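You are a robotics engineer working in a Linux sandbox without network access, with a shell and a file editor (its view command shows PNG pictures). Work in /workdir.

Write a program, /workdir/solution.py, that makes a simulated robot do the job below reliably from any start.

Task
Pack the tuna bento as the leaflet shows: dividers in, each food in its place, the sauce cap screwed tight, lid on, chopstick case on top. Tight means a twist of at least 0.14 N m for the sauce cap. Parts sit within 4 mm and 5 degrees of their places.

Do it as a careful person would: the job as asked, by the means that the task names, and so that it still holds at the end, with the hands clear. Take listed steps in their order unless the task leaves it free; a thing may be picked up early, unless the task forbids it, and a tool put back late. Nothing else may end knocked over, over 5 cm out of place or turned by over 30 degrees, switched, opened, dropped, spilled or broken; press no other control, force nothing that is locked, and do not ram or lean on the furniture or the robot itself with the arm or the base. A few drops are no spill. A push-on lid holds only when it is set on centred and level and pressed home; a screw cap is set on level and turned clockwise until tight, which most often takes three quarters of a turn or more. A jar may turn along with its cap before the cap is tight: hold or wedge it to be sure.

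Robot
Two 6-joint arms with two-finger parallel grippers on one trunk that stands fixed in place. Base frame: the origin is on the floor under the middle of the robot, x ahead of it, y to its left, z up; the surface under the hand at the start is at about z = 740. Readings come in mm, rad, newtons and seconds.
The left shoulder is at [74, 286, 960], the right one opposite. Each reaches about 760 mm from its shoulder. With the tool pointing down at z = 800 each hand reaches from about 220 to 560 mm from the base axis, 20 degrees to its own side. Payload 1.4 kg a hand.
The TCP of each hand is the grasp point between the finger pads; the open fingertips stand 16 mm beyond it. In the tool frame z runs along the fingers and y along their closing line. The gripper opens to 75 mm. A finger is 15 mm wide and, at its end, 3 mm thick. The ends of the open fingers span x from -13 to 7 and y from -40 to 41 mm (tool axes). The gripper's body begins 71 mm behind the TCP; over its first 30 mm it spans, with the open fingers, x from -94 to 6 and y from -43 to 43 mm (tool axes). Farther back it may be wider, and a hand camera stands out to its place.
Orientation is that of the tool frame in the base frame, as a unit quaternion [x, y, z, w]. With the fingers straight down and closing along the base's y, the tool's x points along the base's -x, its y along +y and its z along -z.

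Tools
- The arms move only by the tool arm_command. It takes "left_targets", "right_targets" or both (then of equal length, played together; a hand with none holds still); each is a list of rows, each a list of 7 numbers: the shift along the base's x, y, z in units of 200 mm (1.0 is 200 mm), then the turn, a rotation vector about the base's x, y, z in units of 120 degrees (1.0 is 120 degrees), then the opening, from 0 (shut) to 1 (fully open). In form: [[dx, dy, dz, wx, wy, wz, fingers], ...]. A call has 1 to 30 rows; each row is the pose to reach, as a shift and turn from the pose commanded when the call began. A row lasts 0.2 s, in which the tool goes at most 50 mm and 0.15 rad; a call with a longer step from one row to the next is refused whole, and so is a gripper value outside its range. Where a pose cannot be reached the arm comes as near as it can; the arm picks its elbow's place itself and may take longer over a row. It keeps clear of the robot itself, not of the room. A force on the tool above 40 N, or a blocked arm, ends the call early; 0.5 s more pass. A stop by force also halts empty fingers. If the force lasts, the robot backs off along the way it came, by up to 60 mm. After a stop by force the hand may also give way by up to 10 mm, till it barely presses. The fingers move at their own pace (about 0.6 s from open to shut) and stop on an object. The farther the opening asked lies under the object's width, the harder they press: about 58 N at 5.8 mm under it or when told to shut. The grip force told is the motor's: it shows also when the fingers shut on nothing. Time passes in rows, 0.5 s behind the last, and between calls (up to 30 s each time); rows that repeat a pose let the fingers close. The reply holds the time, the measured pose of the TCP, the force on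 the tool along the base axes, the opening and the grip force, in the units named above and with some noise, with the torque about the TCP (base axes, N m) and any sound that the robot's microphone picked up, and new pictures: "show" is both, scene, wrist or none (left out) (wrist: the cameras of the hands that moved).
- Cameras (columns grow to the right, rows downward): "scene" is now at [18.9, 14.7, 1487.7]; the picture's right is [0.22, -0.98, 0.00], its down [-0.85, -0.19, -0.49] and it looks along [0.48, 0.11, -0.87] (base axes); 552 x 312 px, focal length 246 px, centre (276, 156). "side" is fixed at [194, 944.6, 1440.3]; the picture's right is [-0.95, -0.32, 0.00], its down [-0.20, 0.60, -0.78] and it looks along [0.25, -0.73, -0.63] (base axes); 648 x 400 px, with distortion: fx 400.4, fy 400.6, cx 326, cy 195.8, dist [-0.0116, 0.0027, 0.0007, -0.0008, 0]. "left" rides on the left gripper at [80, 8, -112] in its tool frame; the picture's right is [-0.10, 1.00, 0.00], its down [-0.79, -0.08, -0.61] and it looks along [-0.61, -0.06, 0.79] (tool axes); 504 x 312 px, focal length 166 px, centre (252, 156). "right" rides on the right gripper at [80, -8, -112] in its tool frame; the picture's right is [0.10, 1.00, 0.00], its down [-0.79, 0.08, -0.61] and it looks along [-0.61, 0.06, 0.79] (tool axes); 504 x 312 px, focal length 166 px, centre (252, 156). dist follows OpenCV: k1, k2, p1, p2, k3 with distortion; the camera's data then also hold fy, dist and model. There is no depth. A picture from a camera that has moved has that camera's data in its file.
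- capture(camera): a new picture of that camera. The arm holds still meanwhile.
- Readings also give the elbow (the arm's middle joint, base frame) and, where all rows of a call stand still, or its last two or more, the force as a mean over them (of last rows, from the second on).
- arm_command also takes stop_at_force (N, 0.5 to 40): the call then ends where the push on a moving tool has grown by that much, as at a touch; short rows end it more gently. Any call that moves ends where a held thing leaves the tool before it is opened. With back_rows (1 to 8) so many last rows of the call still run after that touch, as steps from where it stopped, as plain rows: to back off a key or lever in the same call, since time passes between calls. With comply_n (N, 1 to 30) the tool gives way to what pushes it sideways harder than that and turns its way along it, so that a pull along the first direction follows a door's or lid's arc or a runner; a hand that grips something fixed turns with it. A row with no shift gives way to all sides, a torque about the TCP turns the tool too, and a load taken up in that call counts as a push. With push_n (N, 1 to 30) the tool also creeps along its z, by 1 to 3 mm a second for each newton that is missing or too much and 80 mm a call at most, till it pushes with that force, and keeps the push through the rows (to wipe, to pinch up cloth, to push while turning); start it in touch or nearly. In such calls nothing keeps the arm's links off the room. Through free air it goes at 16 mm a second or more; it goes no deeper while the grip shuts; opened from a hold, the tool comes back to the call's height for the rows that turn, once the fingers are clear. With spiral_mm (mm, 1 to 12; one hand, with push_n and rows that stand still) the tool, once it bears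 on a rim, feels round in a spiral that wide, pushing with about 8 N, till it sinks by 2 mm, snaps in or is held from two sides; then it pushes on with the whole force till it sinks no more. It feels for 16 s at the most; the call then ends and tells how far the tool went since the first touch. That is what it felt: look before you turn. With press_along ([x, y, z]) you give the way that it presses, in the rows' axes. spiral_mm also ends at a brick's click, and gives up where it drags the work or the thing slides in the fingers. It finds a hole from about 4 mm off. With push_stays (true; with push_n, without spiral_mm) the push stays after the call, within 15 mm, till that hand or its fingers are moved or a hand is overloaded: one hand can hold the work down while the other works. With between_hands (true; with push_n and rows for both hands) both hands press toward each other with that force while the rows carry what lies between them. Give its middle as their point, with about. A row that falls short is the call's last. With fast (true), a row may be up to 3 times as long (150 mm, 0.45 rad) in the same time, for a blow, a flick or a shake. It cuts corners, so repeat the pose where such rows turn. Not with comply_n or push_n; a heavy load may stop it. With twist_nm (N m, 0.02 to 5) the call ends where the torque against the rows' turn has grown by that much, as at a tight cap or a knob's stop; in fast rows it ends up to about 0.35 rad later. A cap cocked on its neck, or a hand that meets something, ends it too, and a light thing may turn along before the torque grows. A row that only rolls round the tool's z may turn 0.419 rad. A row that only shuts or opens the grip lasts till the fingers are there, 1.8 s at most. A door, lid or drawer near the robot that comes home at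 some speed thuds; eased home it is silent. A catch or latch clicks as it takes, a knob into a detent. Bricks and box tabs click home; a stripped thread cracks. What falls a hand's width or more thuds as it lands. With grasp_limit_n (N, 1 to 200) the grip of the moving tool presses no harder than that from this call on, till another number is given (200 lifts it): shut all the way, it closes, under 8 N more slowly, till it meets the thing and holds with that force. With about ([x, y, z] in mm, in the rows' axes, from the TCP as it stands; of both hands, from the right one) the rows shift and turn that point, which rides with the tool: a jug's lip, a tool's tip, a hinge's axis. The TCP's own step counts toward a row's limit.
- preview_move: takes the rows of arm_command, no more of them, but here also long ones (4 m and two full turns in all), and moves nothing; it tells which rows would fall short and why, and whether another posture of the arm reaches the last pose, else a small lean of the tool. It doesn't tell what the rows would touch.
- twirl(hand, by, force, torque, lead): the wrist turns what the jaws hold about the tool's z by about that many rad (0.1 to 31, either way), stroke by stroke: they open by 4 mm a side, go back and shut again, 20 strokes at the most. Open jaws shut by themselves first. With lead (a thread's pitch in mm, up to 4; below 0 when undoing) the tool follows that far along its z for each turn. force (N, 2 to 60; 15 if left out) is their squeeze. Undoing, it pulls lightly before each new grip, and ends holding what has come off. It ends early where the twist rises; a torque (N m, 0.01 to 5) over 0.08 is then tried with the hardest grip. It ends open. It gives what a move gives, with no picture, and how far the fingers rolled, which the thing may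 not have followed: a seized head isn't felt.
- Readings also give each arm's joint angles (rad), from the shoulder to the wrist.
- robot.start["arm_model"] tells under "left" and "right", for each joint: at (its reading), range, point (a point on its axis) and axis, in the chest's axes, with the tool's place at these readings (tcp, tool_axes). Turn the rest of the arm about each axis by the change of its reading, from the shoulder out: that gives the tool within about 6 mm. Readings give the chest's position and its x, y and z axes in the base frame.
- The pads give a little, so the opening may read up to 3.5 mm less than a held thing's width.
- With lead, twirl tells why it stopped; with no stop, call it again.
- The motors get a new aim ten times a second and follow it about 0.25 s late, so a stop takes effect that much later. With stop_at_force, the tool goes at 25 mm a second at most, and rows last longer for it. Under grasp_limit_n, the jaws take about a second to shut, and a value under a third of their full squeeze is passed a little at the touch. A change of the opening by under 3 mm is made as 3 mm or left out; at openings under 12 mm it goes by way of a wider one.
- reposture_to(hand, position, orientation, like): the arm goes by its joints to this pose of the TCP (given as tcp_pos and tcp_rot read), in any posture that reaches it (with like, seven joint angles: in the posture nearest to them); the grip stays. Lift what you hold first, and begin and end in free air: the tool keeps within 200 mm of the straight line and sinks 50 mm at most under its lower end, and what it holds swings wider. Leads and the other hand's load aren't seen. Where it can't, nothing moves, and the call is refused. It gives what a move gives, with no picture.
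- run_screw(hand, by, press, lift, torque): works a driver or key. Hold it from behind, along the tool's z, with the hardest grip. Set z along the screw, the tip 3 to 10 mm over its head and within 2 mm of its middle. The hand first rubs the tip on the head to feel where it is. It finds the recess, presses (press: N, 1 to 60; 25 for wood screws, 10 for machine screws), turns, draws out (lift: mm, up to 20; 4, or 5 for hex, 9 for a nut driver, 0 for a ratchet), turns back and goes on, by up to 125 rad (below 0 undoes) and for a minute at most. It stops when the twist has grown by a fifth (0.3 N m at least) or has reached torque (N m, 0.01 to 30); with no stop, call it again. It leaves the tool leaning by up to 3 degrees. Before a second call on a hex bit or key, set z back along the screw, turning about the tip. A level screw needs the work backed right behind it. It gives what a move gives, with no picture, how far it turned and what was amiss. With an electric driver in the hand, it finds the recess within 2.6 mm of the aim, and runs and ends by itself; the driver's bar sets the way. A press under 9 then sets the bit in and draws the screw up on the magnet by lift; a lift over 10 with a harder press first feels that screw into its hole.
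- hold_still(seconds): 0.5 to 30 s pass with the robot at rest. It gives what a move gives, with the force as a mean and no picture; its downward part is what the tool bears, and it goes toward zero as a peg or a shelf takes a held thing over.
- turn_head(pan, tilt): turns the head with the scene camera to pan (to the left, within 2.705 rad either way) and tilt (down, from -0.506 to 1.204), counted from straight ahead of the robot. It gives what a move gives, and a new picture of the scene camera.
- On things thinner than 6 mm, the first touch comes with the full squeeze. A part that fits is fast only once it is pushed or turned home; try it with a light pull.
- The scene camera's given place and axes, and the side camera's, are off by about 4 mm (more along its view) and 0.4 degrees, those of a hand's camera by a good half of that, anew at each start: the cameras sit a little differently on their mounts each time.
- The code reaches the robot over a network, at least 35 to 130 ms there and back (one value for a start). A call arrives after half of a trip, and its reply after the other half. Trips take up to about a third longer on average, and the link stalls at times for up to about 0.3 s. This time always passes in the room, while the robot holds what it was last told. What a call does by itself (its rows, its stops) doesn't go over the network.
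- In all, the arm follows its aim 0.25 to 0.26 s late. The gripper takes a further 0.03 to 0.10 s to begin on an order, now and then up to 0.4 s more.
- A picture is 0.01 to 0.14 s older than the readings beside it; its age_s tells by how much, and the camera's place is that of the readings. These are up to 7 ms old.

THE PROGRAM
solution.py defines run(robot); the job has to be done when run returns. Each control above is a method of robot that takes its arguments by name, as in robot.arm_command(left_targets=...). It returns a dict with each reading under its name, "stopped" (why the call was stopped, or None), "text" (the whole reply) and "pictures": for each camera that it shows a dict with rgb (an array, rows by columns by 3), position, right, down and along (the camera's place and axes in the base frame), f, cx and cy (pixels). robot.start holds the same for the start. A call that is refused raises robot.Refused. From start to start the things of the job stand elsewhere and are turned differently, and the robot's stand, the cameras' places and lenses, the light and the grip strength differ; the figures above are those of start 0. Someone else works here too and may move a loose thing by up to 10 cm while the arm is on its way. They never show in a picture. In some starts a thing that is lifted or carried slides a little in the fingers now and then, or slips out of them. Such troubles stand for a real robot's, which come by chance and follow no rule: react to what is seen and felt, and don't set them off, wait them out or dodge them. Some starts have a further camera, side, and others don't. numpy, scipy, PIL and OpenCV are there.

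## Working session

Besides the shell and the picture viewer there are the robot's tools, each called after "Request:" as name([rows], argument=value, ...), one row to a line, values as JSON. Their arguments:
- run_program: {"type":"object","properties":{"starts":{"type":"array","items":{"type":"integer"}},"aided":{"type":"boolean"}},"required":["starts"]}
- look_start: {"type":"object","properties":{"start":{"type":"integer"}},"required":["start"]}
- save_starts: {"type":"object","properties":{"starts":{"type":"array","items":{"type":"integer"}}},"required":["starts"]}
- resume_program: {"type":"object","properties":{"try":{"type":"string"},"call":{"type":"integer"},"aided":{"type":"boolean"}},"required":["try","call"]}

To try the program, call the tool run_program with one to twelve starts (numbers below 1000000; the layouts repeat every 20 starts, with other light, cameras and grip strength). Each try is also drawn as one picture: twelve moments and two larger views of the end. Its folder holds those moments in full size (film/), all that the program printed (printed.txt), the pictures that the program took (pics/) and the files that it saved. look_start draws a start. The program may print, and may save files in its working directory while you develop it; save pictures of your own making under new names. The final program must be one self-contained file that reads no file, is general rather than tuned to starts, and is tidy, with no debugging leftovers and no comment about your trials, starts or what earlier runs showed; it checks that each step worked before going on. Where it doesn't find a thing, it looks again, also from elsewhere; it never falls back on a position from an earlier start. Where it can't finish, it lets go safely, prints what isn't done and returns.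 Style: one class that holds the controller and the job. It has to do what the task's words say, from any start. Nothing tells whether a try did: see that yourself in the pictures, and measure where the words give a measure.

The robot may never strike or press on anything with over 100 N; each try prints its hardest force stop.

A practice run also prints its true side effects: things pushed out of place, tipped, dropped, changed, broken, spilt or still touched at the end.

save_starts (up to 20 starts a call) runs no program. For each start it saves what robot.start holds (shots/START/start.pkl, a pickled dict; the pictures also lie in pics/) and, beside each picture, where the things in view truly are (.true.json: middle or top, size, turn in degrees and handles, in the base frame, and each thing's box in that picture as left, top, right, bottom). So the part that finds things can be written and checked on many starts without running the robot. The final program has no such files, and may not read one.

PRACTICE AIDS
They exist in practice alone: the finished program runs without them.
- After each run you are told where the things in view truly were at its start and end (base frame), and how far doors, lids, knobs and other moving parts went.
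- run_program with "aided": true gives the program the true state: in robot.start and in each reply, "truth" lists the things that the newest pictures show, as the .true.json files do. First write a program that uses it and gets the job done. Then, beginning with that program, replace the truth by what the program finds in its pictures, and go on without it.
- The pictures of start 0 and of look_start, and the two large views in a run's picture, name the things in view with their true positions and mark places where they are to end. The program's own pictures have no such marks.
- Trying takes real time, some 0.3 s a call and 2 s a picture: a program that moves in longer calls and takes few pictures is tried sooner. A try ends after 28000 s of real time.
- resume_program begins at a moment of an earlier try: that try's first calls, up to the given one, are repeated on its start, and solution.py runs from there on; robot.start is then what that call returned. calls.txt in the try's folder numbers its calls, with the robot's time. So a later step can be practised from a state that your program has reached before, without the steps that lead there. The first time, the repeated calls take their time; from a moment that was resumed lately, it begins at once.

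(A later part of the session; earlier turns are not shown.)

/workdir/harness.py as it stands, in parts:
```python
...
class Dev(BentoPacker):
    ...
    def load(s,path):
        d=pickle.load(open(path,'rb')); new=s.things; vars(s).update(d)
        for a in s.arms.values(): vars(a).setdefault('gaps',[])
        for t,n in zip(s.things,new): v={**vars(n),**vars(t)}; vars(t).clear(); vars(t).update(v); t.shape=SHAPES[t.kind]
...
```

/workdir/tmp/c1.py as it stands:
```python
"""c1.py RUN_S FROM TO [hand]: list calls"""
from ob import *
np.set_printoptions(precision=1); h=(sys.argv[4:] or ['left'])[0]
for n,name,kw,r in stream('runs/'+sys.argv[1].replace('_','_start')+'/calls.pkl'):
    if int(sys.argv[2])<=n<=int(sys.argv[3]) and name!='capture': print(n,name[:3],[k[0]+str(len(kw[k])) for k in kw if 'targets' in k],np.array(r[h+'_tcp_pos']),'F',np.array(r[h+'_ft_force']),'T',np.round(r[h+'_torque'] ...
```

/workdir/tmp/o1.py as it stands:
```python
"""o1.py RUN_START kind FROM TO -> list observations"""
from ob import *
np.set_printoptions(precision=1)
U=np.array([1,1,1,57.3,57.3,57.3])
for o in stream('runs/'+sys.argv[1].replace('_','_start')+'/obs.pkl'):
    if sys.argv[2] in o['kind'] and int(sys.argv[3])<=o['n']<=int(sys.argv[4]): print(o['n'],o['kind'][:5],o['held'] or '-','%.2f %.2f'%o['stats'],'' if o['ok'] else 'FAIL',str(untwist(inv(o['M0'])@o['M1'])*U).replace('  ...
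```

View /workdir/tmp/a.png

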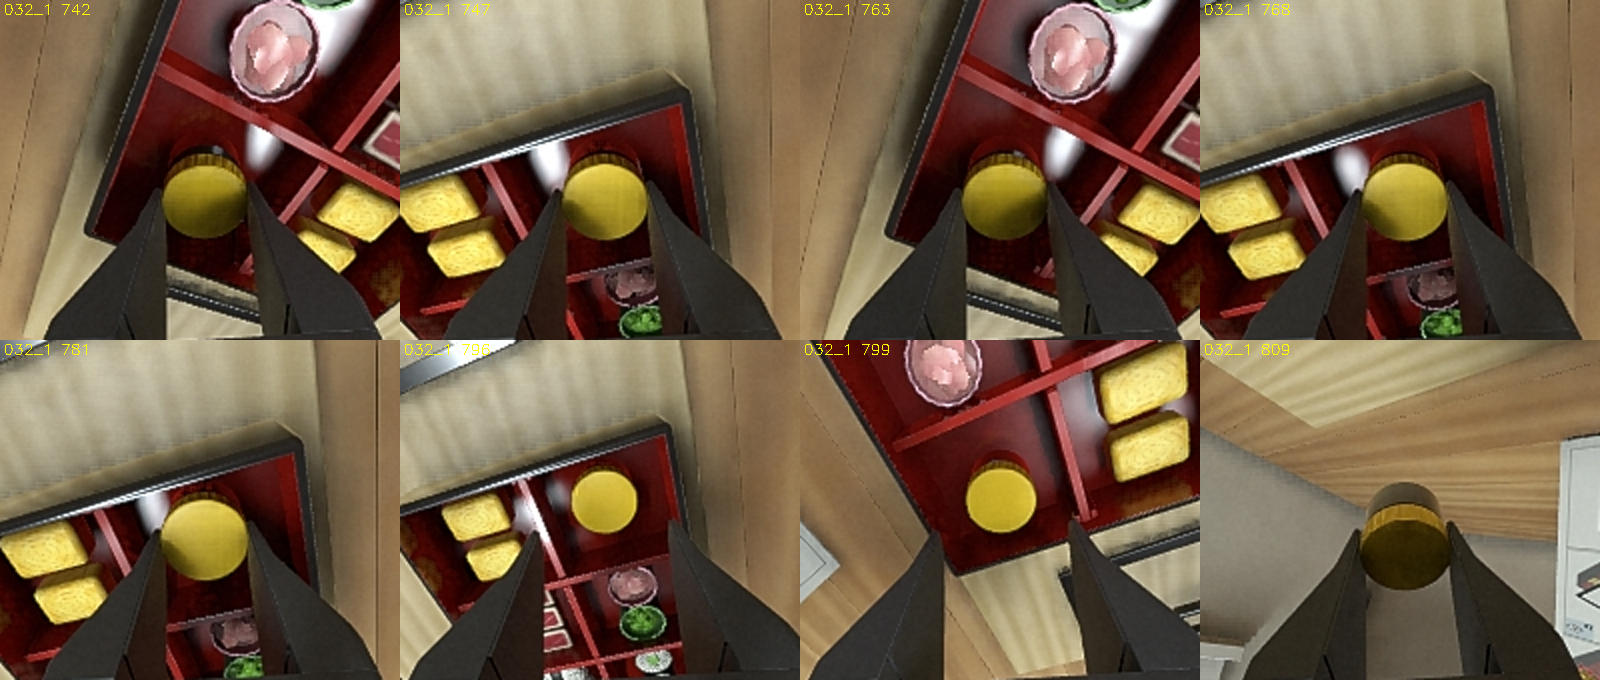

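```bash
cd /workdir && cat harness.py | head -150; cat exp/j1.py; cat lg.sh sb.sh
```

```text
# ======== dev harness
import sys, pickle, time, traceback
np.set_printoptions(precision=1, suppress=True, linewidth=170)
NAME={'closed box':'box','bento box':'box','seared tuna slice':'tuna','omelette slice':'omelette','cucumber roll':'roll','bento lid':'lid'}
U=np.array([1,1,1,1/DEG,1/DEG,1/DEG])
def tpose(t): return shift(*t['centre'])@turn(2,t['yaw']*DEG)
class Tap:
    def __init__(s,robot): s._r=robot; s.start=robot.start; s.Refused=robot.Refused; s.n=0; s.t=robot.start.get('t',0); s.last=dict(robot.start); s.f=open('calls.pkl','wb'); s.packer=None
    def __getattr__(s,name):
        def call(**kw):
            s.n+=1
            try: r=getattr(s._r,name)(**kw)
            except s.Refused as e: print(f'[{s.n}] REFUSED',name,str(e)[:200]); raise
            s.last.update({k:v for k,v in r.items() if k!='pictures'}); s.t=r.get('t',s.t); s.pics=r.get('pictures')
            odd={k:v for k,v in r.items() if 'out of reach' in k or 'sound' in k or 'hear' in k or (k=='stopped' and v)}
            if 'push_n' in kw: odd=r['text'].split('chest')[-1][-400:]
            if odd: print(f'[{s.n}] t={s.t}',name,str(odd)[:400])
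            pickle.dump((s.n,name,kw,{k:v for k,v in r.items() if k not in('pictures','truth')}),s.f); s.f.flush()
            return r
        return call
class Dev(BentoPacker):
    def __init__(s,robot):
        s.obs=open('obs.pkl','wb'); s.quiet=False; s.t0=time.time(); super().__init__(Tap(robot))
    def say(s,*a): print(f'[{s.robot.n}] t={s.robot.t:.0f}',*a)
    def truth(s,kind): return [t for t in s.robot.last.get('truth',[]) if NAME.get(t['name'],t['name'])==kind]
    def of(s,kind): return [t for t in s.things if t.kind==kind]
    def from_truth(s):
        for kind in set(KINDS):
            for th,t in zip(s.of(kind),sorted(s.truth(kind),key=lambda t:-t['centre'][0])):
                P=tpose(t); flat=t['tilt']==0; s.assume(th,P,s.spread(th,P,4,.6 if flat else 3,.005 if flat else .03 if t['tilt']<5 else .3,.03))
        s.set_room(shift(*s.of('long divider')[0].pose[:3,3]))
    def view_of(s,camera,picture):
        v=super().view_of(camera,picture); v.n=s.robot.n; v.camera=camera; v.width=s.arms[camera].width if camera in s.arms else 0; v.gains=np.median(s.gains.get(camera,[np.ones(3)])[-9:],0); return v
    def observe(s,view,thing,*a,**k):
        rows=np.r_[:78,thing.rows]; M0,J=s.expect(view,thing); cov=J@s.cov[np.ix_(rows,rows)]@J.T; blocks=s.blocks(s.camera(view),[thing])
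        ok=super().observe(view,thing,*a,**k); M1,_=s.expect(view,thing)
        pickle.dump(dict(n=view.n,hand=view.hand,width=view.width,gains=view.gains,kind=thing.kind,held=thing.holder,stats=s.stats[:2],M0=M0,M1=M1,cov=cov,ok=ok,blocks=blocks,cam=s.camera(view)),s.obs); s.obs.flush()
        if not(s.quiet and ok): s.say(' see',thing.kind,thing.holder or '',untwist(inv(M0)@M1)*U if ok else 'FAILED %.2f %.2f'%s.stats[:2])
        return ok
    def layout(s):
        T=pickle.load(open('/workdir/tmp/truths.pkl','rb')); box=lambda L:np.array([t['centre'] for t in L if t['name']=='bento box'][0])
        return min(range(20),key=lambda n:norm(box(T[n])-box(s.robot.start['truth'])))
    def force(s,hand='left'): return np.array(s.robot.last.get(hand+'_mean force',s.robot.last[hand+'_ft_force']))
    def save(s,name):
        pickle.dump({k:v for k,v in vars(s).items() if k not in('robot','obs','t0')},open(name+'.state','wb')); s.say('state saved',name); open(name+'.stamp','w').write(repr((s.robot.t,list(s.robot.last['left_tcp_pos']))))
    def load(s,path):
        d=pickle.load(open(path,'rb')); new=s.things; vars(s).update(d)
        for a in s.arms.values(): vars(a).setdefault('gaps',[])
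        for t,n in zip(s.things,new): v={**vars(n),**vars(t)}; vars(t).clear(); vars(t).update(v); t.shape=SHAPES[t.kind]
    def pick(s,th,way):
        if th.holder!=way.hand:
            g=way.grip; T=s.where(th)@g.pose; a=untwist(inv(g.pose)@g.held)[3:]/DEG
            s.say('PICK',th.kind,way.hand,s.where(th)[:3,3],'tilt %.0f tool tilt %.0f askew %.0f open %.0f/%.0f cost %.1f/%.1f'%(tilt_of(s.where(th))/DEG,tilt_of(T@FLIP)/DEG,norm(a),g.opening,g.width,g.cost,way.cost),'->',way.goal[:3,3],'yaw %.0f tilt %.0f'%(yaw_of(way.goal)/DEG,tilt_of(way.goal)/DEG))
        return super().pick(th,way)
    def true_off(s,th):
        T=s.truth(th.kind); B=s.truth('box')
        if not T or not B or th.place is None: return ''
        B=tpose(B[0]); B=B@turn(2,np.pi*(B[:3,0]@s.where(s.box)[:3,0]<0)); t=min(T,key=lambda t:norm(t['centre']-(B@th.place)[:3,3])); d=inv(th.place)@inv(B)@tpose(t)
        return 'true %s yaw %.0f tilt %.0f'%(d[:3,3].round(0),wrap(yaw_of(d),np.pi)/DEG*bool(th.shape.period),t['tilt'])
    def inspect(s,things):
        for th in things:
            super().inspect([th]); d=inv(th.place)@th.pose
            s.say('SITS' if s.sits(th) else 'OFF',th.kind,d[:3,3],'yaw %.1f tilt %.1f'%(wrap(yaw_of(d),np.pi)/DEG*bool(th.shape.period),tilt_of(d)/DEG),'doubt'*bool(th.doubtful),s.true_off(th))
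    def grasp(s,h,th,g):
        m=s.miss(h,s.where(th)@g.pose)*U
        try: super().grasp(h,th,g)
        finally: s.say(' grasp miss',m,'width',s.arms[h].width,'force',s.robot.last.get(h+'_grip_force'))
    def release(s,h,goal,holder,sw):
        th=s.held(h)
        if holder: s.say(' release',untwist(inv(s.frame(holder)@goal)@s.where(th))*U,'width',s.arms[h].width,s.true_off(th))
        return super().release(h,goal,holder,sw)
    def gauge(s,b,g,w): s.say(' GAUGE',b.kind,w,g.width,[t['tilt'] for t in sorted(s.truth(b.kind),key=lambda t:norm(t['centre']-s.where(b)[:3,3]))[:1]]); super().gauge(b,g,w)
    def offsets(s,th,goal):
        h=super().offsets(th,goal); s.say(' height %.1f'%h[:,2].max(),untwist(inv(s.where(s.box)@goal)@s.where(th))*U,s.force()); return h
    def back_off(s):
        s.setbacks=getattr(s,'setbacks',0)+1; s.say('setback',s.setbacks)
        if s.setbacks>LIMIT: raise KeyError('too many setbacks')
        super().back_off()
    def table_views(s,count):
        s.sweeps=getattr(s,'sweeps',0)+1; s.say('table views')
        if s.sweeps>LIMIT+1: raise KeyError('too many sweeps')
        return super().table_views(count)
    def look_for(s,th,p,r,c):
        s.merits=[]; n=s.robot.n; ok=super().look_for(th,p,r,c); s.say(' look for',th.kind,p,r,'from',n,'ok' if ok else 'FAILED',*['%.2f'%m for m in sorted(s.merits)[:-4:-1]],'' if th.pose is None else 'tilt %.0f'%(tilt_of(s.where(th))/DEG)); return ok
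    def noted(s,thing,each,found):
        if not s.quiet: s.say(' noted',thing.kind,each.pose[:3,3],'tilt %.0f share %.2f outline %.2f merit %.0f'%(tilt_of(each.pose)/DEG,each.share,each.outline,each.merit))
    def error(s,th):
        T=[t for t in s.robot.last.get('truth',[]) if NAME.get(t['name'],t['name'])==th.kind] or [t for t in s.robot.start.get('truth',[]) if NAME.get(t['name'],t['name'])==th.kind]
        if th.pose is None: return th.kind+' MISSING'
        if not T: return ''
        P=s.where(th); t=min(T,key=lambda t:norm(t['centre']-P[:3,3])); d=P[:3,3]-t['centre']; tl=tilt_of(P)/DEG; dy=abs(wrap(yaw_of(P)-t['yaw']*DEG,np.pi))/DEG*bool(th.shape.period)
        return f"{th.kind} off {norm(d[:2]):.0f} dz {d[2]:.0f} tilt {tl:.0f}/{t['tilt']:.0f} yaw {dy:.0f}" if norm(d[:2])>20 or abs(tl-t['tilt'])>8 or(dy>8 and tl<45) else ''
MOCK=False; LIMIT=2
def phases(s):
    def pack(*kinds): return lambda:[s.pack(k) for k in kinds]
    return dict(survey=s.survey,box=lambda:s.attempt('box',s.place_box),dividers=pack('long divider','short divider'),fan=lambda:s.attempt('fan',s.face_fan),
        tuna=pack('tuna'),omelette=pack('omelette'),rice=pack('rice ball'),cups=pack('ginger cup','bean cup'),rolls=pack('roll'),pot=pack('pot'),
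        cap=lambda:s.attempt('cap',s.seal_pot),check=lambda:s.attempt('check',s.check_over),lid=pack('lid'),case=pack('case'))
def go(s,*names):
    for name in names or phases(s):
        s.say('=====',name); s.setbacks=s.sweeps=0; phases(s)[name](); s.save(name); s.done=name
def resume(s):
    import glob
    for f in sorted(glob.glob('/workdir/runs/*/*.stamp'))[::-1]:
        if open(f).read()==repr((s.robot.start['t'],list(s.robot.start['left_tcp_pos']))):
            s.load(f[:-5]+'state'); s.quiet=True; s.say('loaded',f); N=list(phases(s)); name=f.split('/')[-1][:-6]
            return N[N.index(name)+1:] if name in N else N
    return list(phases(s))
def run(robot):
    import contextlib
    s=Dev(robot); s.done=''; err=''
    with open('log.txt','w',buffering=1) as f, contextlib.redirect_stdout(sys.stdout if MOCK else f):
        try: experiment(s)
        except Exception: print(traceback.format_exc()); err=traceback.format_exc().splitlines()[-1]
    s.say('done',s.done,err,'real',round(time.time()-s.t0),'cpu',round(time.process_time()))
def experiment(s):
    s.quiet=True; go(s,*resume(s))
#!/bin/bash
# lg.sh RUN_START PHASE [lines] : log from that phase on
r=runs/${1/_/_start}; echo "--- $1"; sed -n "/===== $2/,\$p" $r/log.txt | grep -v '^  \|^Trace\|^$\|^During\|state saved' | sed 's/ t=[0-9.]*//; s/  */ /g' | cut -c1-230 | head -${3:-60}
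#!/bin/bash
# sb.sh RUN [starts] : phases, setbacks, misplacements
for d in runs/$1_start*; do n=${d##*start}; if [ -n "$2" ] && [[ ! " $2 " =~ " $n " ]]; then continue; fi
echo "--- $n: $(grep '] t=.*=====' $d/log.txt | sed 's/ t=[0-9]* ===== /:/; s/\[//; s/\]//' | tr '\n' ' ')"
grep -v '^  \|^Trace\|^$\|^During\|state saved\|=====' $d/log.txt | awk '/^\[/{n=$1} /^[a-z][a-z ]*: /&&!/^head/{print n,$0} / OFF |REFUSED|heard|stopped.:|out of reach|table views/{print}' | sed 's/ t=[0-9.]*//; s/  */ /g; s/placing the //' | cut -c1-150; done
```

```bash
cd /workdir && ./lg.sh 032_1 cap 90 | tail -50; python tmp/c1.py 032_1 808 860 right | cut -c1-200; python tmp/o1.py 032_1 'closed pot' 795 860 | cut -c1-200
```

```text
--- 032_1
[716] ===== cap
[716] PICK cap left [443.9 -39.3 754.9] tilt 0 tool tilt 0 askew 0 open 59/39 cost 0.4/0.4 -> [494.3 394. 793.3] yaw -149 tilt 1
[728] grasp miss [ 0.3 1.7 3.5 -0.1 -0.3 0.1] width 37.7 force 43.7
cap: the cap does not sit down on the neck
[747] setback 1
[793] release [-2.2 -1.2 3.3 -0.2 0.6 0.1] width 37.7 
[796] PICK closed pot left [494.6 401.2 776.2] tilt 0 tool tilt 0 askew 0 open 59/39 cost 0.0/0.0 -> [495.3 393.7 776.2] yaw -164 tilt 0
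[804] grasp miss [ 0.1 -0.1 0.4 -0.1 0. 0.3] width 38.1 force 26.0
cap: the right hand does not find the pot under the cap
[827] setback 2
cap: the right hand does not find the pot under the cap
[841] setback 3
RuntimeError: the right hand does not find the pot under the cap
KeyError: 'too many setbacks'
808 arm ['l6'] [ 275.8 -331.7 1214.8] F [ 0.2  0.1 -0.4] T [0.01, 0.0, 0.0] w 74.7 q6 0.03
810 arm ['l23'] [ 275.7 -331.7 1214.8] F [ 0.8  0.8 -0.3] T [0.02, -0.04, 0.05] w 74.7 q6 0.03
811 arm ['r21'] [448.6 -77.2 937. ] F [-0.4 -1.5  1.9] T [-0.03, 0.06, -0.11] w 62.5 q6 -1.04
812 arm ['r10'] [484.3 -29.6 901.1] F [-5.  -3.7  1.8] T [-0.05, 0.05, 0.08] w 62.5 q6 -1.00
814 arm ['r3'] [485.4 -24.1 904.9] F [-5.8 -4.6  1.5] T [-0.04, 0.06, 0.1] w 62.5 q6 -0.99
815 arm ['r1'] [485.5 -24.1 904.9] F [-3.3 -3.4  0.9] T [-0.05, 0.05, 0.04] w 62.5 q6 -0.99
817 arm ['r5'] [497.6  -5.6 889.9] F [-4.5 -3.8  0.8] T [0.07, -0.07, 0.09] w 62.5 q6 -0.96
819 arm ['r5'] [515.8  15.2 874.1] F [-4.9 -5.   1. ] T [0.01, 0.0, 0.09] w 62.5 q6 -0.95
821 arm ['r3'] [514.4  17.2 873.5] F [-5.3 -3.1  0.8] T [-0.14, -0.03, -0.02] w 62.5 q6 -0.95
822 arm ['r3'] [515.4  17.1 874.7] F [-4.9 -4.6  1.8] T [-0.08, 0.07, 0.09] w 62.5 q6 -0.95
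823 arm ['r1'] [515.8  17.3 875.2] F [-3.6 -1.3  2.3] T [-0.05, 0.05, 0.03] w 62.5 q6 -0.95
825 arm ['r3'] [517.   16.7 875.3] F [-3.3 -2.8  1.9] T [0.08, 0.1, 0.04] w 37.7 q6 -0.93
826 arm ['r3'] [517.   16.8 875.3] F [-3.2 -1.2  1.1] T [-0.02, 0.02, -0.05] w 61.8 q6 -0.93
827 arm ['r10'] [447.9 -72.8 936.6] F [ 4.9  4.1 -1.2] T [0.0, -0.02, -0.15] w 61.8 q6 -0.99
828 arm ['r20'] [ 276.6 -333.4 1212.1] F [-0.7  1.7 -4.2] T [-0.04, -0.1, 0.05] w 74.7 q6 -0.01
829 arm ['l17'] [ 276.5 -333.6 1212.5] F [-0.5  1.1 -4.2] T [-0.05, -0.04, 0.08] w 74.7 q6 -0.01
831 arm ['l23'] [ 276.5 -333.8 1213.1] F [-0.1  0.8 -3.9] T [-0.04, -0.06, 0.07] w 74.7 q6 -0.00
832 arm ['r21'] [443.6 -73.1 934.7] F [ 0.5 -1.7  2.7] T [-0.06, 0.11, -0.12] w 61.8 q6 -1.03
833 arm ['r10'] [481.  -26.4 899. ] F [-4.8 -4.8  0.8] T [-0.04, 0.04, 0.11] w 61.8 q6 -1.00
835 arm ['r6'] [498.7  -3.9 886.1] F [-4.8 -5.1  1.5] T [-0.03, -0.01, 0.08] w 61.8 q6 -0.98
837 arm ['r5'] [515.6  17.8 873.7] F [-4.  -3.9  1.2] T [-0.01, -0.05, 0.08] w 61.8 q6 -0.98
839 arm ['r3'] [516.2  17.4 873.4] F [-3.7 -3.8  1.4] T [0.15, 0.06, 0.08] w 38.1 q6 -0.96
840 arm ['r3'] [516.3  17.5 873.5] F [-4.7 -4.   1.1] T [0.08, -0.03, -0.02] w 62.2 q6 -0.96
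841 arm ['r10'] [448.3 -74.3 935.1] F [ 4.5  4.3 -1.8] T [0.01, -0.04, -0.09] w 62.2 q6 -1.03
799 close box 0.84 0.70  [ 0.9 2.5 0.8 2.1 -0.6 0. ] sd [1. 1.1 1.1 1.2 1.2 0.2]
801 close box 0.82 0.62  [ 0. -0.6 -0.8 0.5 -0. -0. ] sd [0.4 0.5 1.1 1. 1. 0.1]
803 close box 0.79 0.64  [-0.4 -0.4 -0.3 -0.  0.2 -0. ] sd [0.9 0.8 1.2 1. 1. 0.2]
806 close left 0.81 0.76  [-0.3 -0.7 -0.4 -1.2 0.5 -0. ] sd [0.8 1.6 1.4 3.3 1.6 0.1]
809 close left 0.16 0.85  [ 0.1 -0.1 -0. -0.2 -0.  0. ] sd [0.4 1.1 1.6 2.9 1.2 0.1]
813 close left 0.29 0.72  [-1.5 -2.4 1.7 -2.2 0.4 0.2] sd [2.4 2.1 2.4 2.4 1.2 0.4]
816 close left 0.31 0.72  [ 0.1 -0.1 -0.8 -0.1 -0.3 -0. ] sd [1.2 1.2 1.2 1.7 1. 0.4]
818 close left 0.27 0.73  [ 0.2 0.1 -0.1 0.1 -0.1 -0. ] sd [1.5 1.3 1.5 1.4 0.9 0.4]
820 close left 0.27 0.76  [ 0.2 0. -0.1 -0.2 -0.1 -0. ] sd [1.5 1.3 1.4 1.2 0.8 0.4]
824 close left 0.23 0.74  [-0. -0.1 -0. -0.1 -0.1 0. ] sd [1. 1. 1.1 1.1 0.8 0.4]
830 close left 0.09 0.85  [ 0.2 0.4 0.4 1. -0.3 0. ] sd [0.3 1. 1.3 2.2 0.9 0.1]
834 close left 0.29 0.69  [-1.3 -0.9 -0.4 0.3 -0.2 0.2] sd [2.4 1.9 2.2 1.7 0.9 0.4]
836 close left 0.25 0.68  [ 0. -0.1 -0.2 0.1 -0.2 0. ] sd [1.5 1.3 1.4 1.3 0.8 0.4]
838 close left 0.19 0.70  [ 0.4 0.3 -0.1 0.3 -0.1 -0. ] sd [1.4 1.2 1.4 1.2 0.7 0.4]
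```

```bash
cd /workdir && cat tmp/v4.py | head -30; python tmp/v4.py -k3 032_1:809 032_1:820 032_1:824 032_1:838 >/dev/null; grep -n "tighten\|===== cap" -r runs/032_start0/log.txt | head; for s in 0 4 5; do ./lg.sh 032_$s cap 30 | sed '/===== check/,$d'; done
```

```text
"""v4.py [-kK] [-cX,Y,W,H] RUN_S:N[:cam] ... -> raw pictures, zoomed"""
from ob import *
k=next((float(a[2:]) for a in sys.argv if a[:2]=='-k'),1); c=next(([int(x) for x in a[2:].split(',')] for a in sys.argv if a[:2]=='-c'),[0,0,504,312]); ims=[]
for a in sys.argv[1:]:
    if a[0]=='-': continue
    r,n,*cam=a.split(':'); F=files('runs/'+r.replace('_','_start'),(cam or ['left'])[0]); n=max(m for m in F if m<=int(n))
    im=cv2.resize(cv2.imread(F[n])[c[1]:c[1]+c[3],c[0]:c[0]+c[2]],None,fx=k,fy=k,interpolation=cv2.INTER_CUBIC); cv2.putText(im,f'{r} {n}',(3,14),0,.5,(0,255,255),1); ims.append(im)
w=min(len(ims),max(1,1620//ims[0].shape[1]))
while len(ims)%w: ims.append(ims[0]*0)
cv2.imwrite('tmp/a.png',np.vstack([np.hstack(ims[j:j+w]) for j in range(0,len(ims),w)]))
206:[942] t=1573 ===== cap
--- 032_0
[942] ===== cap
[942] PICK cap right [ 332.7 -347.9 755. ] tilt 0 tool tilt 0 askew 0 open 59/39 cost 0.4/1.0 -> [309.2 -43. 754.8] yaw 15 tilt 0
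[954] grasp miss [-0.2 0.2 -1.1 0.1 -0.4 -0.2] width 37.8 force 40.0
[963] PICK cap left [309.6 -43.2 754.8] tilt 0 tool tilt 0 askew 0 open 59/39 cost 0.4/0.4 -> [462.8 211.9 793.6] yaw 59 tilt 1
[978] grasp miss [ 0.6 0.4 0.2 -0.5 0.3 0.2] width 37.9 force 40.1
[998] see divided box FAILED 0.49 0.40
[1019] release [-2.9 1.4 0.7 0.4 0.4 0.1] width 37.9 
[1022] PICK closed pot left [458.6 217.8 776.6] tilt 0 tool tilt 0 askew 0 open 53/39 cost 0.3/0.3 -> [463. 210.9 776.6] yaw -91 tilt 0
[1025] see closed pot box FAILED 0.80 0.67
[1033] grasp miss [ 0.6 0. -0.2 -0.2 -0.3 -0.1] width 38.2 force 26.4
[1051] arm_command {'stopped': 'stopped in row 4 (left hand): the torque grew by the amount asked; the commanded pose is now the measured one'}
[1055] arm_command {'stopped': 'stopped in row 4 (left hand): the torque grew by the amount asked; the commanded pose is now the measured one'}
[1074] release [-0.4 -0.6 1.9 -0. 0.2 -0.2] width 38.2 
[1078] SITS closed pot [-2.1 -0. 0. ] yaw -0.0 tilt 0.0 
--- 032_4
[902] ===== cap
[902] table views
[928] look for cap [ 356.1 -304.3 755. ] 30 from 924 ok 1.43 0.00 tilt 0
[928] PICK cap right [ 353.9 -302.8 755.4] tilt 0 tool tilt 0 askew 0 open 59/39 cost 0.3/0.6 -> [351.1 14.5 754.8] yaw 15 tilt 0
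[935] grasp miss [ 1.2 0.1 0.9 -0. 0.3 -0.1] width 37.8 force 50.1
[944] PICK cap left [351.5 13.9 754.8] tilt 0 tool tilt 0 askew 0 open 59/39 cost 0.5/0.5 -> [422.1 188.2 793.4] yaw -76 tilt 0
[952] grasp miss [-1.2 0.6 1. -0.5 -0. -0.1] width 37.6 force 50.0
[1004] release [-0.6 -1.8 1.1 -0.4 0.2 -0.2] width 37.6 
[1007] PICK closed pot left [418.8 194.4 776.5] tilt 0 tool tilt 0 askew 0 open 53/39 cost 0.2/0.2 -> [422.5 187.2 776.5] yaw -46 tilt 0
[1017] grasp miss [-0.3 0. 0.1 0.2 -0.6 0.2] width 38.2 force 27.8
[1031] arm_command {'stopped': 'stopped in row 4 (left hand): the torque grew by the amount asked; the commanded pose is now the measured one'}
[1035] arm_command {'stopped': 'stopped in row 4 (left hand): the torque grew by the amount asked; the commanded pose is now the measured one'}
[1073] release [-1.6 -0.3 1. 0.1 0.3 0. ] width 38.2 
[1077] SITS closed pot [ 0. -2.2 0. ] yaw 0.0 tilt 0.0 
--- 032_5
[871] ===== cap
[871] table views
[896] look for cap [ 323.9 -151.7 750.4] 30 from 892 ok 1.44 1.41 1.22 tilt 18
[896] PICK cap left [ 326.1 -151.5 750.9] tilt 18 tool tilt 12 askew 0 open 59/39 cost 0.5/0.5 -> [446.8 277. 793.6] yaw 59 tilt 0
[905] grasp miss [-0.6 -0.2 0. 0.1 -0.3 -0.1] width 37.6 force 41.5
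cap: the cap does not sit down on the neck
[936] setback 1
[977] release [-1.2 0.1 0.6 0.1 0.2 -0. ] width 38.0 
[980] PICK closed pot left [447.4 277.6 776.8] tilt 0 tool tilt 0 askew 0 open 59/39 cost 0.0/0.0 -> [447.3 277.2 776.6] yaw -91 tilt 0
[994] grasp miss [ 1.1 -1. -1.6 0.5 -0.5 -0. ] width 38.0 force 26.7
[1012] arm_command {'stopped': 'stopped in row 4 (left hand): the torque grew by the amount asked; the commanded pose is now the measured one'}
[1013] REFUSED reposture_to it found no way there; nothing moved
[1016] arm_command {'stopped': 'stopped in row 4 (left hand): the torque grew by the amount asked; the commanded pose is now the measured one'}
[1017] REFUSED reposture_to it found no way there; nothing moved
[1036] release [ 0.6 -0.8 1. -0.4 -0.2 0.1] width 38.0 
[1040] SITS closed pot [1. 0.3 0. ] yaw -0.0 tilt 0.0 
```

```bash
cd /workdir && python tmp/v4.py -k3 -c150,90,200,160 032_1:820:right 032_1:824:right 032_1:838:right 032_4:1027:right 032_0:1047:right 032_5:1008:right; python tmp/c1.py 032_4 1020 1040 right | cut -c1-120;  python tmp/c1.py 032_0 1040 1056 right | cut -c1-120
```

```text
1020 arm ['l26'] [ 273.8 -337.4 1215.9] F [ 0.8 -0.1  0.5] T [-0.03, -0.03, -0.04] w 74.9 q6 -0.01
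1022 arm ['l22'] [ 273.8 -337.3 1215.9] F [ 0.2 -0.6 -1.2] T [0.0, -0.01, -0.04] w 74.9 q6 -0.01
1023 arm ['r20'] [436.3 -64.1 951.1] F [ 0.5 -0.2  3. ] T [-0.02, 0.12, -0.09] w 61.7 q6 -1.00
1024 arm ['r10'] [471.6 -13.9 916.8] F [-3.9 -2.5  1.2] T [-0.03, 0.03, 0.08] w 61.7 q6 -0.96
1026 arm ['r5'] [486.   10.5 906.6] F [-4.6 -3.8  0.7] T [0.04, -0.05, 0.06] w 61.7 q6 -0.92
1028 arm ['r6'] [502.3  30.7 891.3] F [-4.8 -3.1  1.6] T [0.0, -0.05, 0.1] w 61.7 q6 -0.91
1030 arm ['r3'] [503.9  31.3 892.9] F [-3.7 -2.9  2. ] T [0.13, 0.09, 0.03] w 37.4 q6 -0.90
1031 arm ['l30'] [503.9  32.3 892.7] F [ 0.1 -1.4  0.4] T [0.08, 0.01, 0.03] w 37.3 q6 -0.90
1032 rep [] [503.9  32.4 892.9] F [-0.3 -0.6 -1.3] T [0.09, 0.01, 0.06] w 37.3 q6 -0.90
1033 arm ['r3'] [503.9  32.4 892.9] F [ 0.6  0.  -0.8] T [0.1, -0.06, 0.05] w 37.3 q6 -0.90
1034 rep [] [503.9  32.4 893. ] F [-0.2  0.6 -1.1] T [0.04, 0.08, 0.11] w 37.3 q6 -0.90
1035 arm ['l30'] [504.4  32.1 893.4] F [ 0.8  0.1 -0.4] T [0.12, -0.03, 0.02] w 37.3 q6 -0.90
1036 rep [] [504.4  32.2 893.5] F [ 0.2 -0.9 -0.7] T [0.09, -0.01, 0.06] w 37.3 q6 -0.90
1037 arm ['r3'] [504.6  32.  893.6] F [ 0.8 -0.5 -0.6] T [-0.05, 0.04, 0.01] w 62.3 q6 -0.90
1038 arm ['r10'] [437.3 -61.5 955.3] F [ 3.1  3.  -2.2] T [0.0, -0.06, -0.11] w 62.3 q6 -0.95
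1039 arm ['r20'] [ 278.1 -332.7 1211.4] F [ 0.3  1.1 -4. ] T [-0.02, -0.11, 0.1] w 75.1 q6 0.00
1040 rep [] [ 278.1 -332.7 1211.5] F [ 0.9  0.7 -5.1] T [-0.02, -0.09, 0.07] w 75.1 q6 0.00
1040 arm ['r20'] [439.4 -62.7 955.2] F [0.1 0.  2. ] T [-0.04, 0.13, -0.07] w 62.2 q6 -0.95
1041 arm ['r10'] [474.1 -14.1 921.5] F [-4.3 -3.8  0.8] T [-0.1, 0.05, 0.08] w 62.2 q6 -0.90
1043 arm ['r5'] [489.4   9.2 909.7] F [-4.7 -5.7  0.1] T [0.04, -0.11, 0.1] w 62.2 q6 -0.87
1045 arm ['r6'] [504.8  31.  895.3] F [-4.6 -3.1  0.8] T [0.01, -0.06, 0.08] w 62.2 q6 -0.86
1047 arm ['r3'] [504.1  32.3 894.7] F [-5.  -4.5  0.3] T [0.0, -0.12, -0.02] w 62.2 q6 -0.85
1048 arm ['r1'] [504.3  32.1 894.9] F [-4.1 -2.8  0.4] T [-0.02, -0.06, 0.0] w 62.2 q6 -0.85
1050 arm ['r3'] [504.1  31.9 894.4] F [-4.  -3.5  0.5] T [0.17, -0.03, 0.01] w 37.1 q6 -0.84
1051 arm ['l30'] [504.9  31.8 895.1] F [ 0.4 -0.5  0. ] T [0.11, -0.03, 0.04] w 37.0 q6 -0.84
1052 rep [] [505.   31.7 895.4] F [ 0.1 -1.1 -1.3] T [0.1, -0.01, 0.11] w 37.0 q6 -0.84
1053 arm ['r3'] [505.   31.7 895.4] F [-0.4 -0.2 -0.3] T [0.04, -0.02, 0.06] w 37.0 q6 -0.84
1054 rep [] [505.   31.7 895.4] F [-0.4 -0.3 -0.3] T [0.05, 0.01, 0.11] w 37.0 q6 -0.84
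1055 arm ['l30'] [505.4  31.  895.2] F [0.2 0.4 0.1] T [-0.01, 0.04, 0.09] w 37.0 q6 -0.84
1056 rep [] [505.3  31.2 895.4] F [-0.5 -0.4 -0.6] T [0.04, -0.04, 0.09] w 37.0 q6 -0.84
```

View /workdir/tmp/a.png

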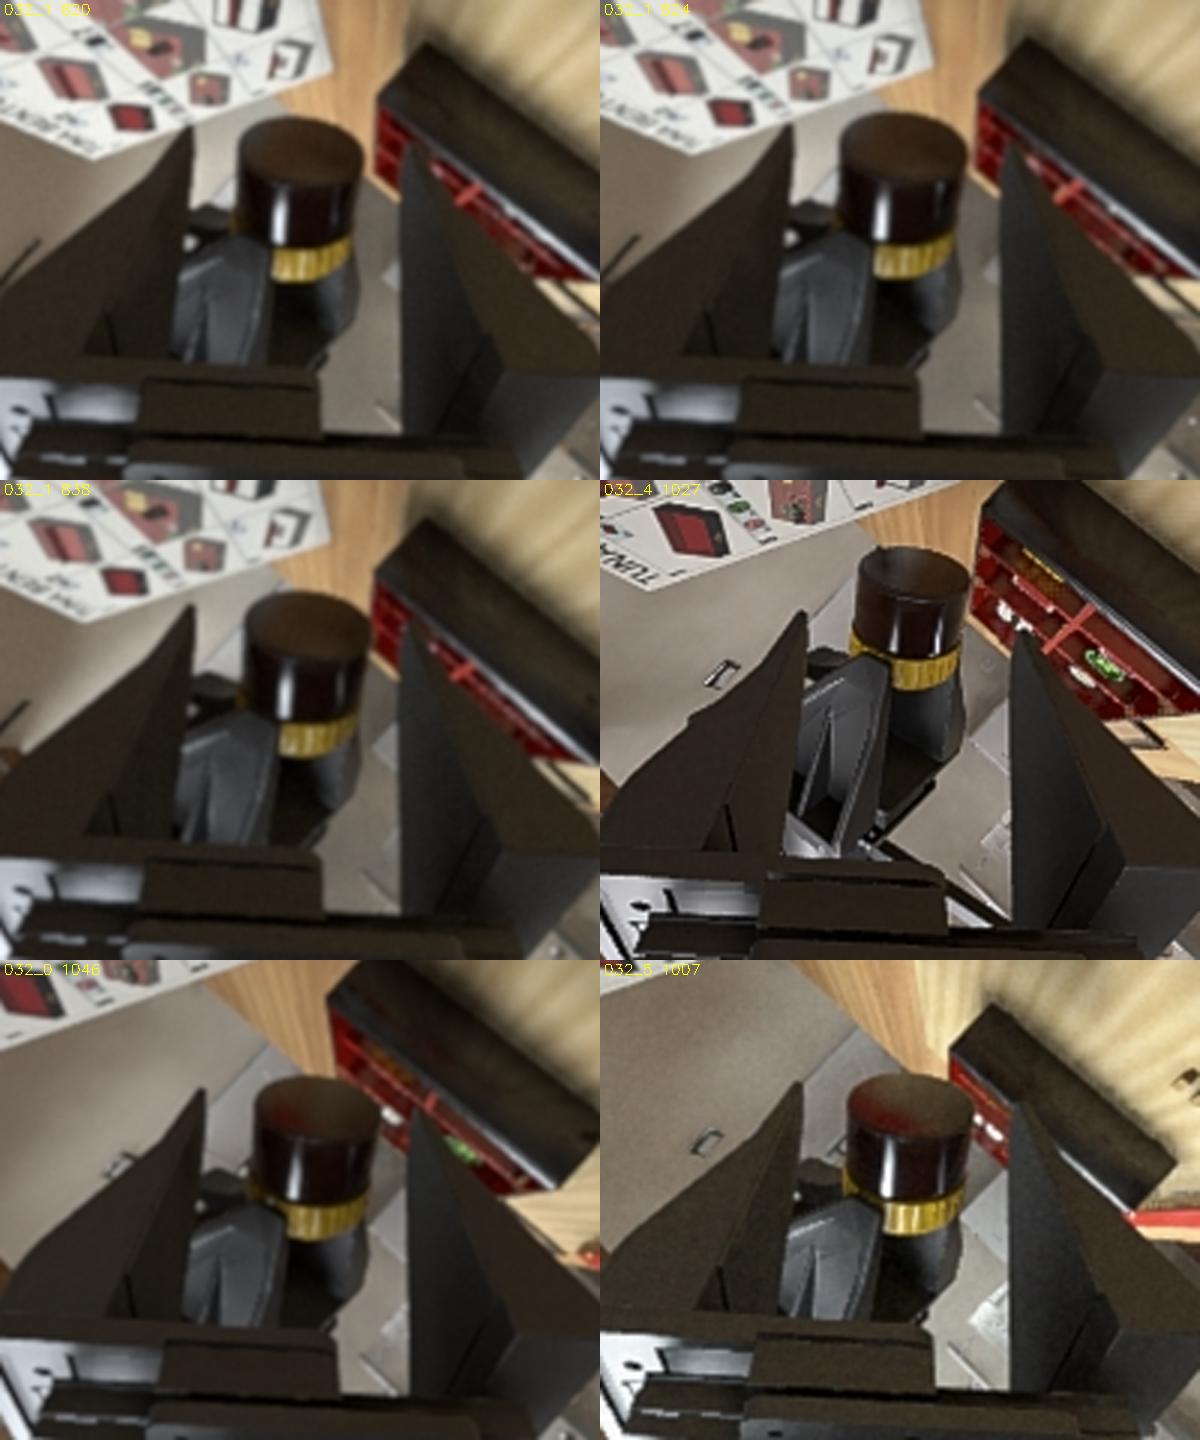

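```bash
cd /workdir && grep -h -A1 "PICK pot" runs/0[23]*/log.txt | grep "grasp miss" | cut -c1-130 | head -20; python - <<'E'
import pickle
T=pickle.load(open('tmp/truths.pkl','rb'))
print({(t['name'],tuple(t['size'])) for n in T for t in T[n] if 'pot' in t['name'] or 'cap' in t['name']} if isinstance(T,dict) else {(t['name'],tuple(t['size'])) for L in T for t in L if 'pot' in t['name'] or 'cap' in t['name']})
E
ls runs | awk -F_ '{print $1}' | uniq | tr '\n' ' '; grep -l "torque grew" runs/*/log.txt
```

```text
[202] t=395  grasp miss [-0.1  1.  -1.1  1.3 -0.5 -0.1] width 33.0 force 10.1
[159] t=335  grasp miss [-1.4 -1.  -1.2  0.  -0.4  0.1] width 32.8 force 12.4
[178] t=371  grasp miss [-1.1  0.8 -1.1 -0.3 -0.7  0.1] width 34.5 force 10.2
[147] t=335  grasp miss [ 0.8 -0.  -1.7  0.4  0.3  0.1] width 35.4 force 10.1
[171] t=378  grasp miss [-0.5 -0.4 -0.5 -0.4 -0.3  0.2] width 35.5 force 10.3
[1059] t=1686  grasp miss [-1.5 -1.5 -1.8  0.5 -0.4  0. ] width 33.9 force 13.7
[784] t=1216  grasp miss [ 1.2 -0.2  0.3  0.2  0.4  0. ] width 35.5 force 11.0
[800] t=1248  grasp miss [ 0.7  1.2  1.1 -0.5  0.1  0.1] width 35.1 force 11.6
[1240] t=1810  grasp miss [-1.   0.3 -0.8 -0.  -0.   0.4] width 35.5 force 9.2
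[905] t=1519  grasp miss [ 0.1  0.1 -0.4 -0.2  0.2  0. ] width 35.0 force 10.5
[926] t=1554  grasp miss [ 0.1 -0.   1.3  0.1 -0.  -0. ] width 34.4 force 14.1
[671] t=1086  grasp miss [ 1.5  1.5 -1.8 -0.7  0.3 -0.2] width 35.5 force 9.7
[694] t=1129  grasp miss [-0.7 -0.3 -0.9  0.3 -0.2 -0.2] width 35.5 force 10.1
[867] t=1492  grasp miss [ 1.3 -0.3  0.4  0.6  0.9  0.3] width 34.9 force 9.3
[885] t=1528  grasp miss [ 0.4  0.6  1.4 -0.5  0.4 -0.1] width 34.6 force 12.6
[852] t=1503  grasp miss [-0.8 -0.3 -0.8  0.3 -0.  -0.2] width 34.2 force 9.4
set()
002 003 004 005 006 007 008 009 010 011 012 013 014 015 016 017 018 019 020 021 022 023 024 025 026 027 028 029 030 031 032 runs/029_start12/log.txt
runs/029_start16/log.txt
runs/031_start0/log.txt
runs/031_start3/log.txt
runs/032_start0/log.txt
runs/032_start4/log.txt
runs/032_start5/log.txt
```

```bash
cd /workdir && python - <<'E'
import pickle
for r in ['029_start12','029_start16','031_start0','031_start3','032_start0','032_start1','032_start4','032_start5']:
    f=open(f'runs/{r}/calls.pkl','rb'); out=[]
    while True:
        try: n,name,kw,rep=pickle.load(f)
        except EOFError: break
        if kw.get('grasp_limit_n')==30 and 'right_targets' in kw: out.append((n,rep['right_width'],rep['right_grip_force'],rep['left_width']))
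        if 'twist_nm' in kw: out.append(('tw',(rep['stopped'] or '')[:18],rep['right_width']))
    print(r,out)
E
```

```text
029_start12 [(285, 36.1, 26.8, 38.0), ('tw', 'stopped in row 4 (', 35.1), (288, 35.1, 26.9, 38.0), ('tw', 'stopped in row 4 (', 34.9)]
029_start16 [(261, 37.7, 31.4, 75.0), (387, 36.6, 31.2, 38.2), ('tw', 'stopped in row 4 (', 36.6), (390, 36.6, 31.2, 38.2), ('tw', 'stopped in row 5 (', 36.3)]
031_start0 [(1184, 36.8, 28.0, 38.1), ('tw', 'stopped in row 5 (', 36.6), (1187, 36.6, 27.3, 38.1), ('tw', 'stopped in row 4 (', 36.6)]
031_start3 [(1407, 35.5, 28.8, 38.1), ('tw', 'stopped in row 25 ', 35.5), (1410, 35.5, 27.0, 38.1), ('tw', 'stopped in row 4 (', 35.1)]
032_start0 [(1050, 37.1, 27.1, 38.1), ('tw', 'stopped in row 4 (', 37.0), (1053, 37.0, 26.2, 38.1), ('tw', 'stopped in row 4 (', 37.0)]
032_start1 [(825, 37.7, 27.3, 38.1), (839, 38.1, 25.8, 38.1)]
032_start4 [(1030, 37.4, 27.9, 38.2), ('tw', 'stopped in row 4 (', 37.3), (1033, 37.3, 26.6, 38.2), ('tw', 'stopped in row 4 (', 37.3)]
032_start5 [(1011, 36.8, 28.8, 38.0), ('tw', 'stopped in row 4 (', 36.8), (1014, 36.8, 28.1, 38.0), ('tw', 'stopped in row 4 (', 36.8)]
```

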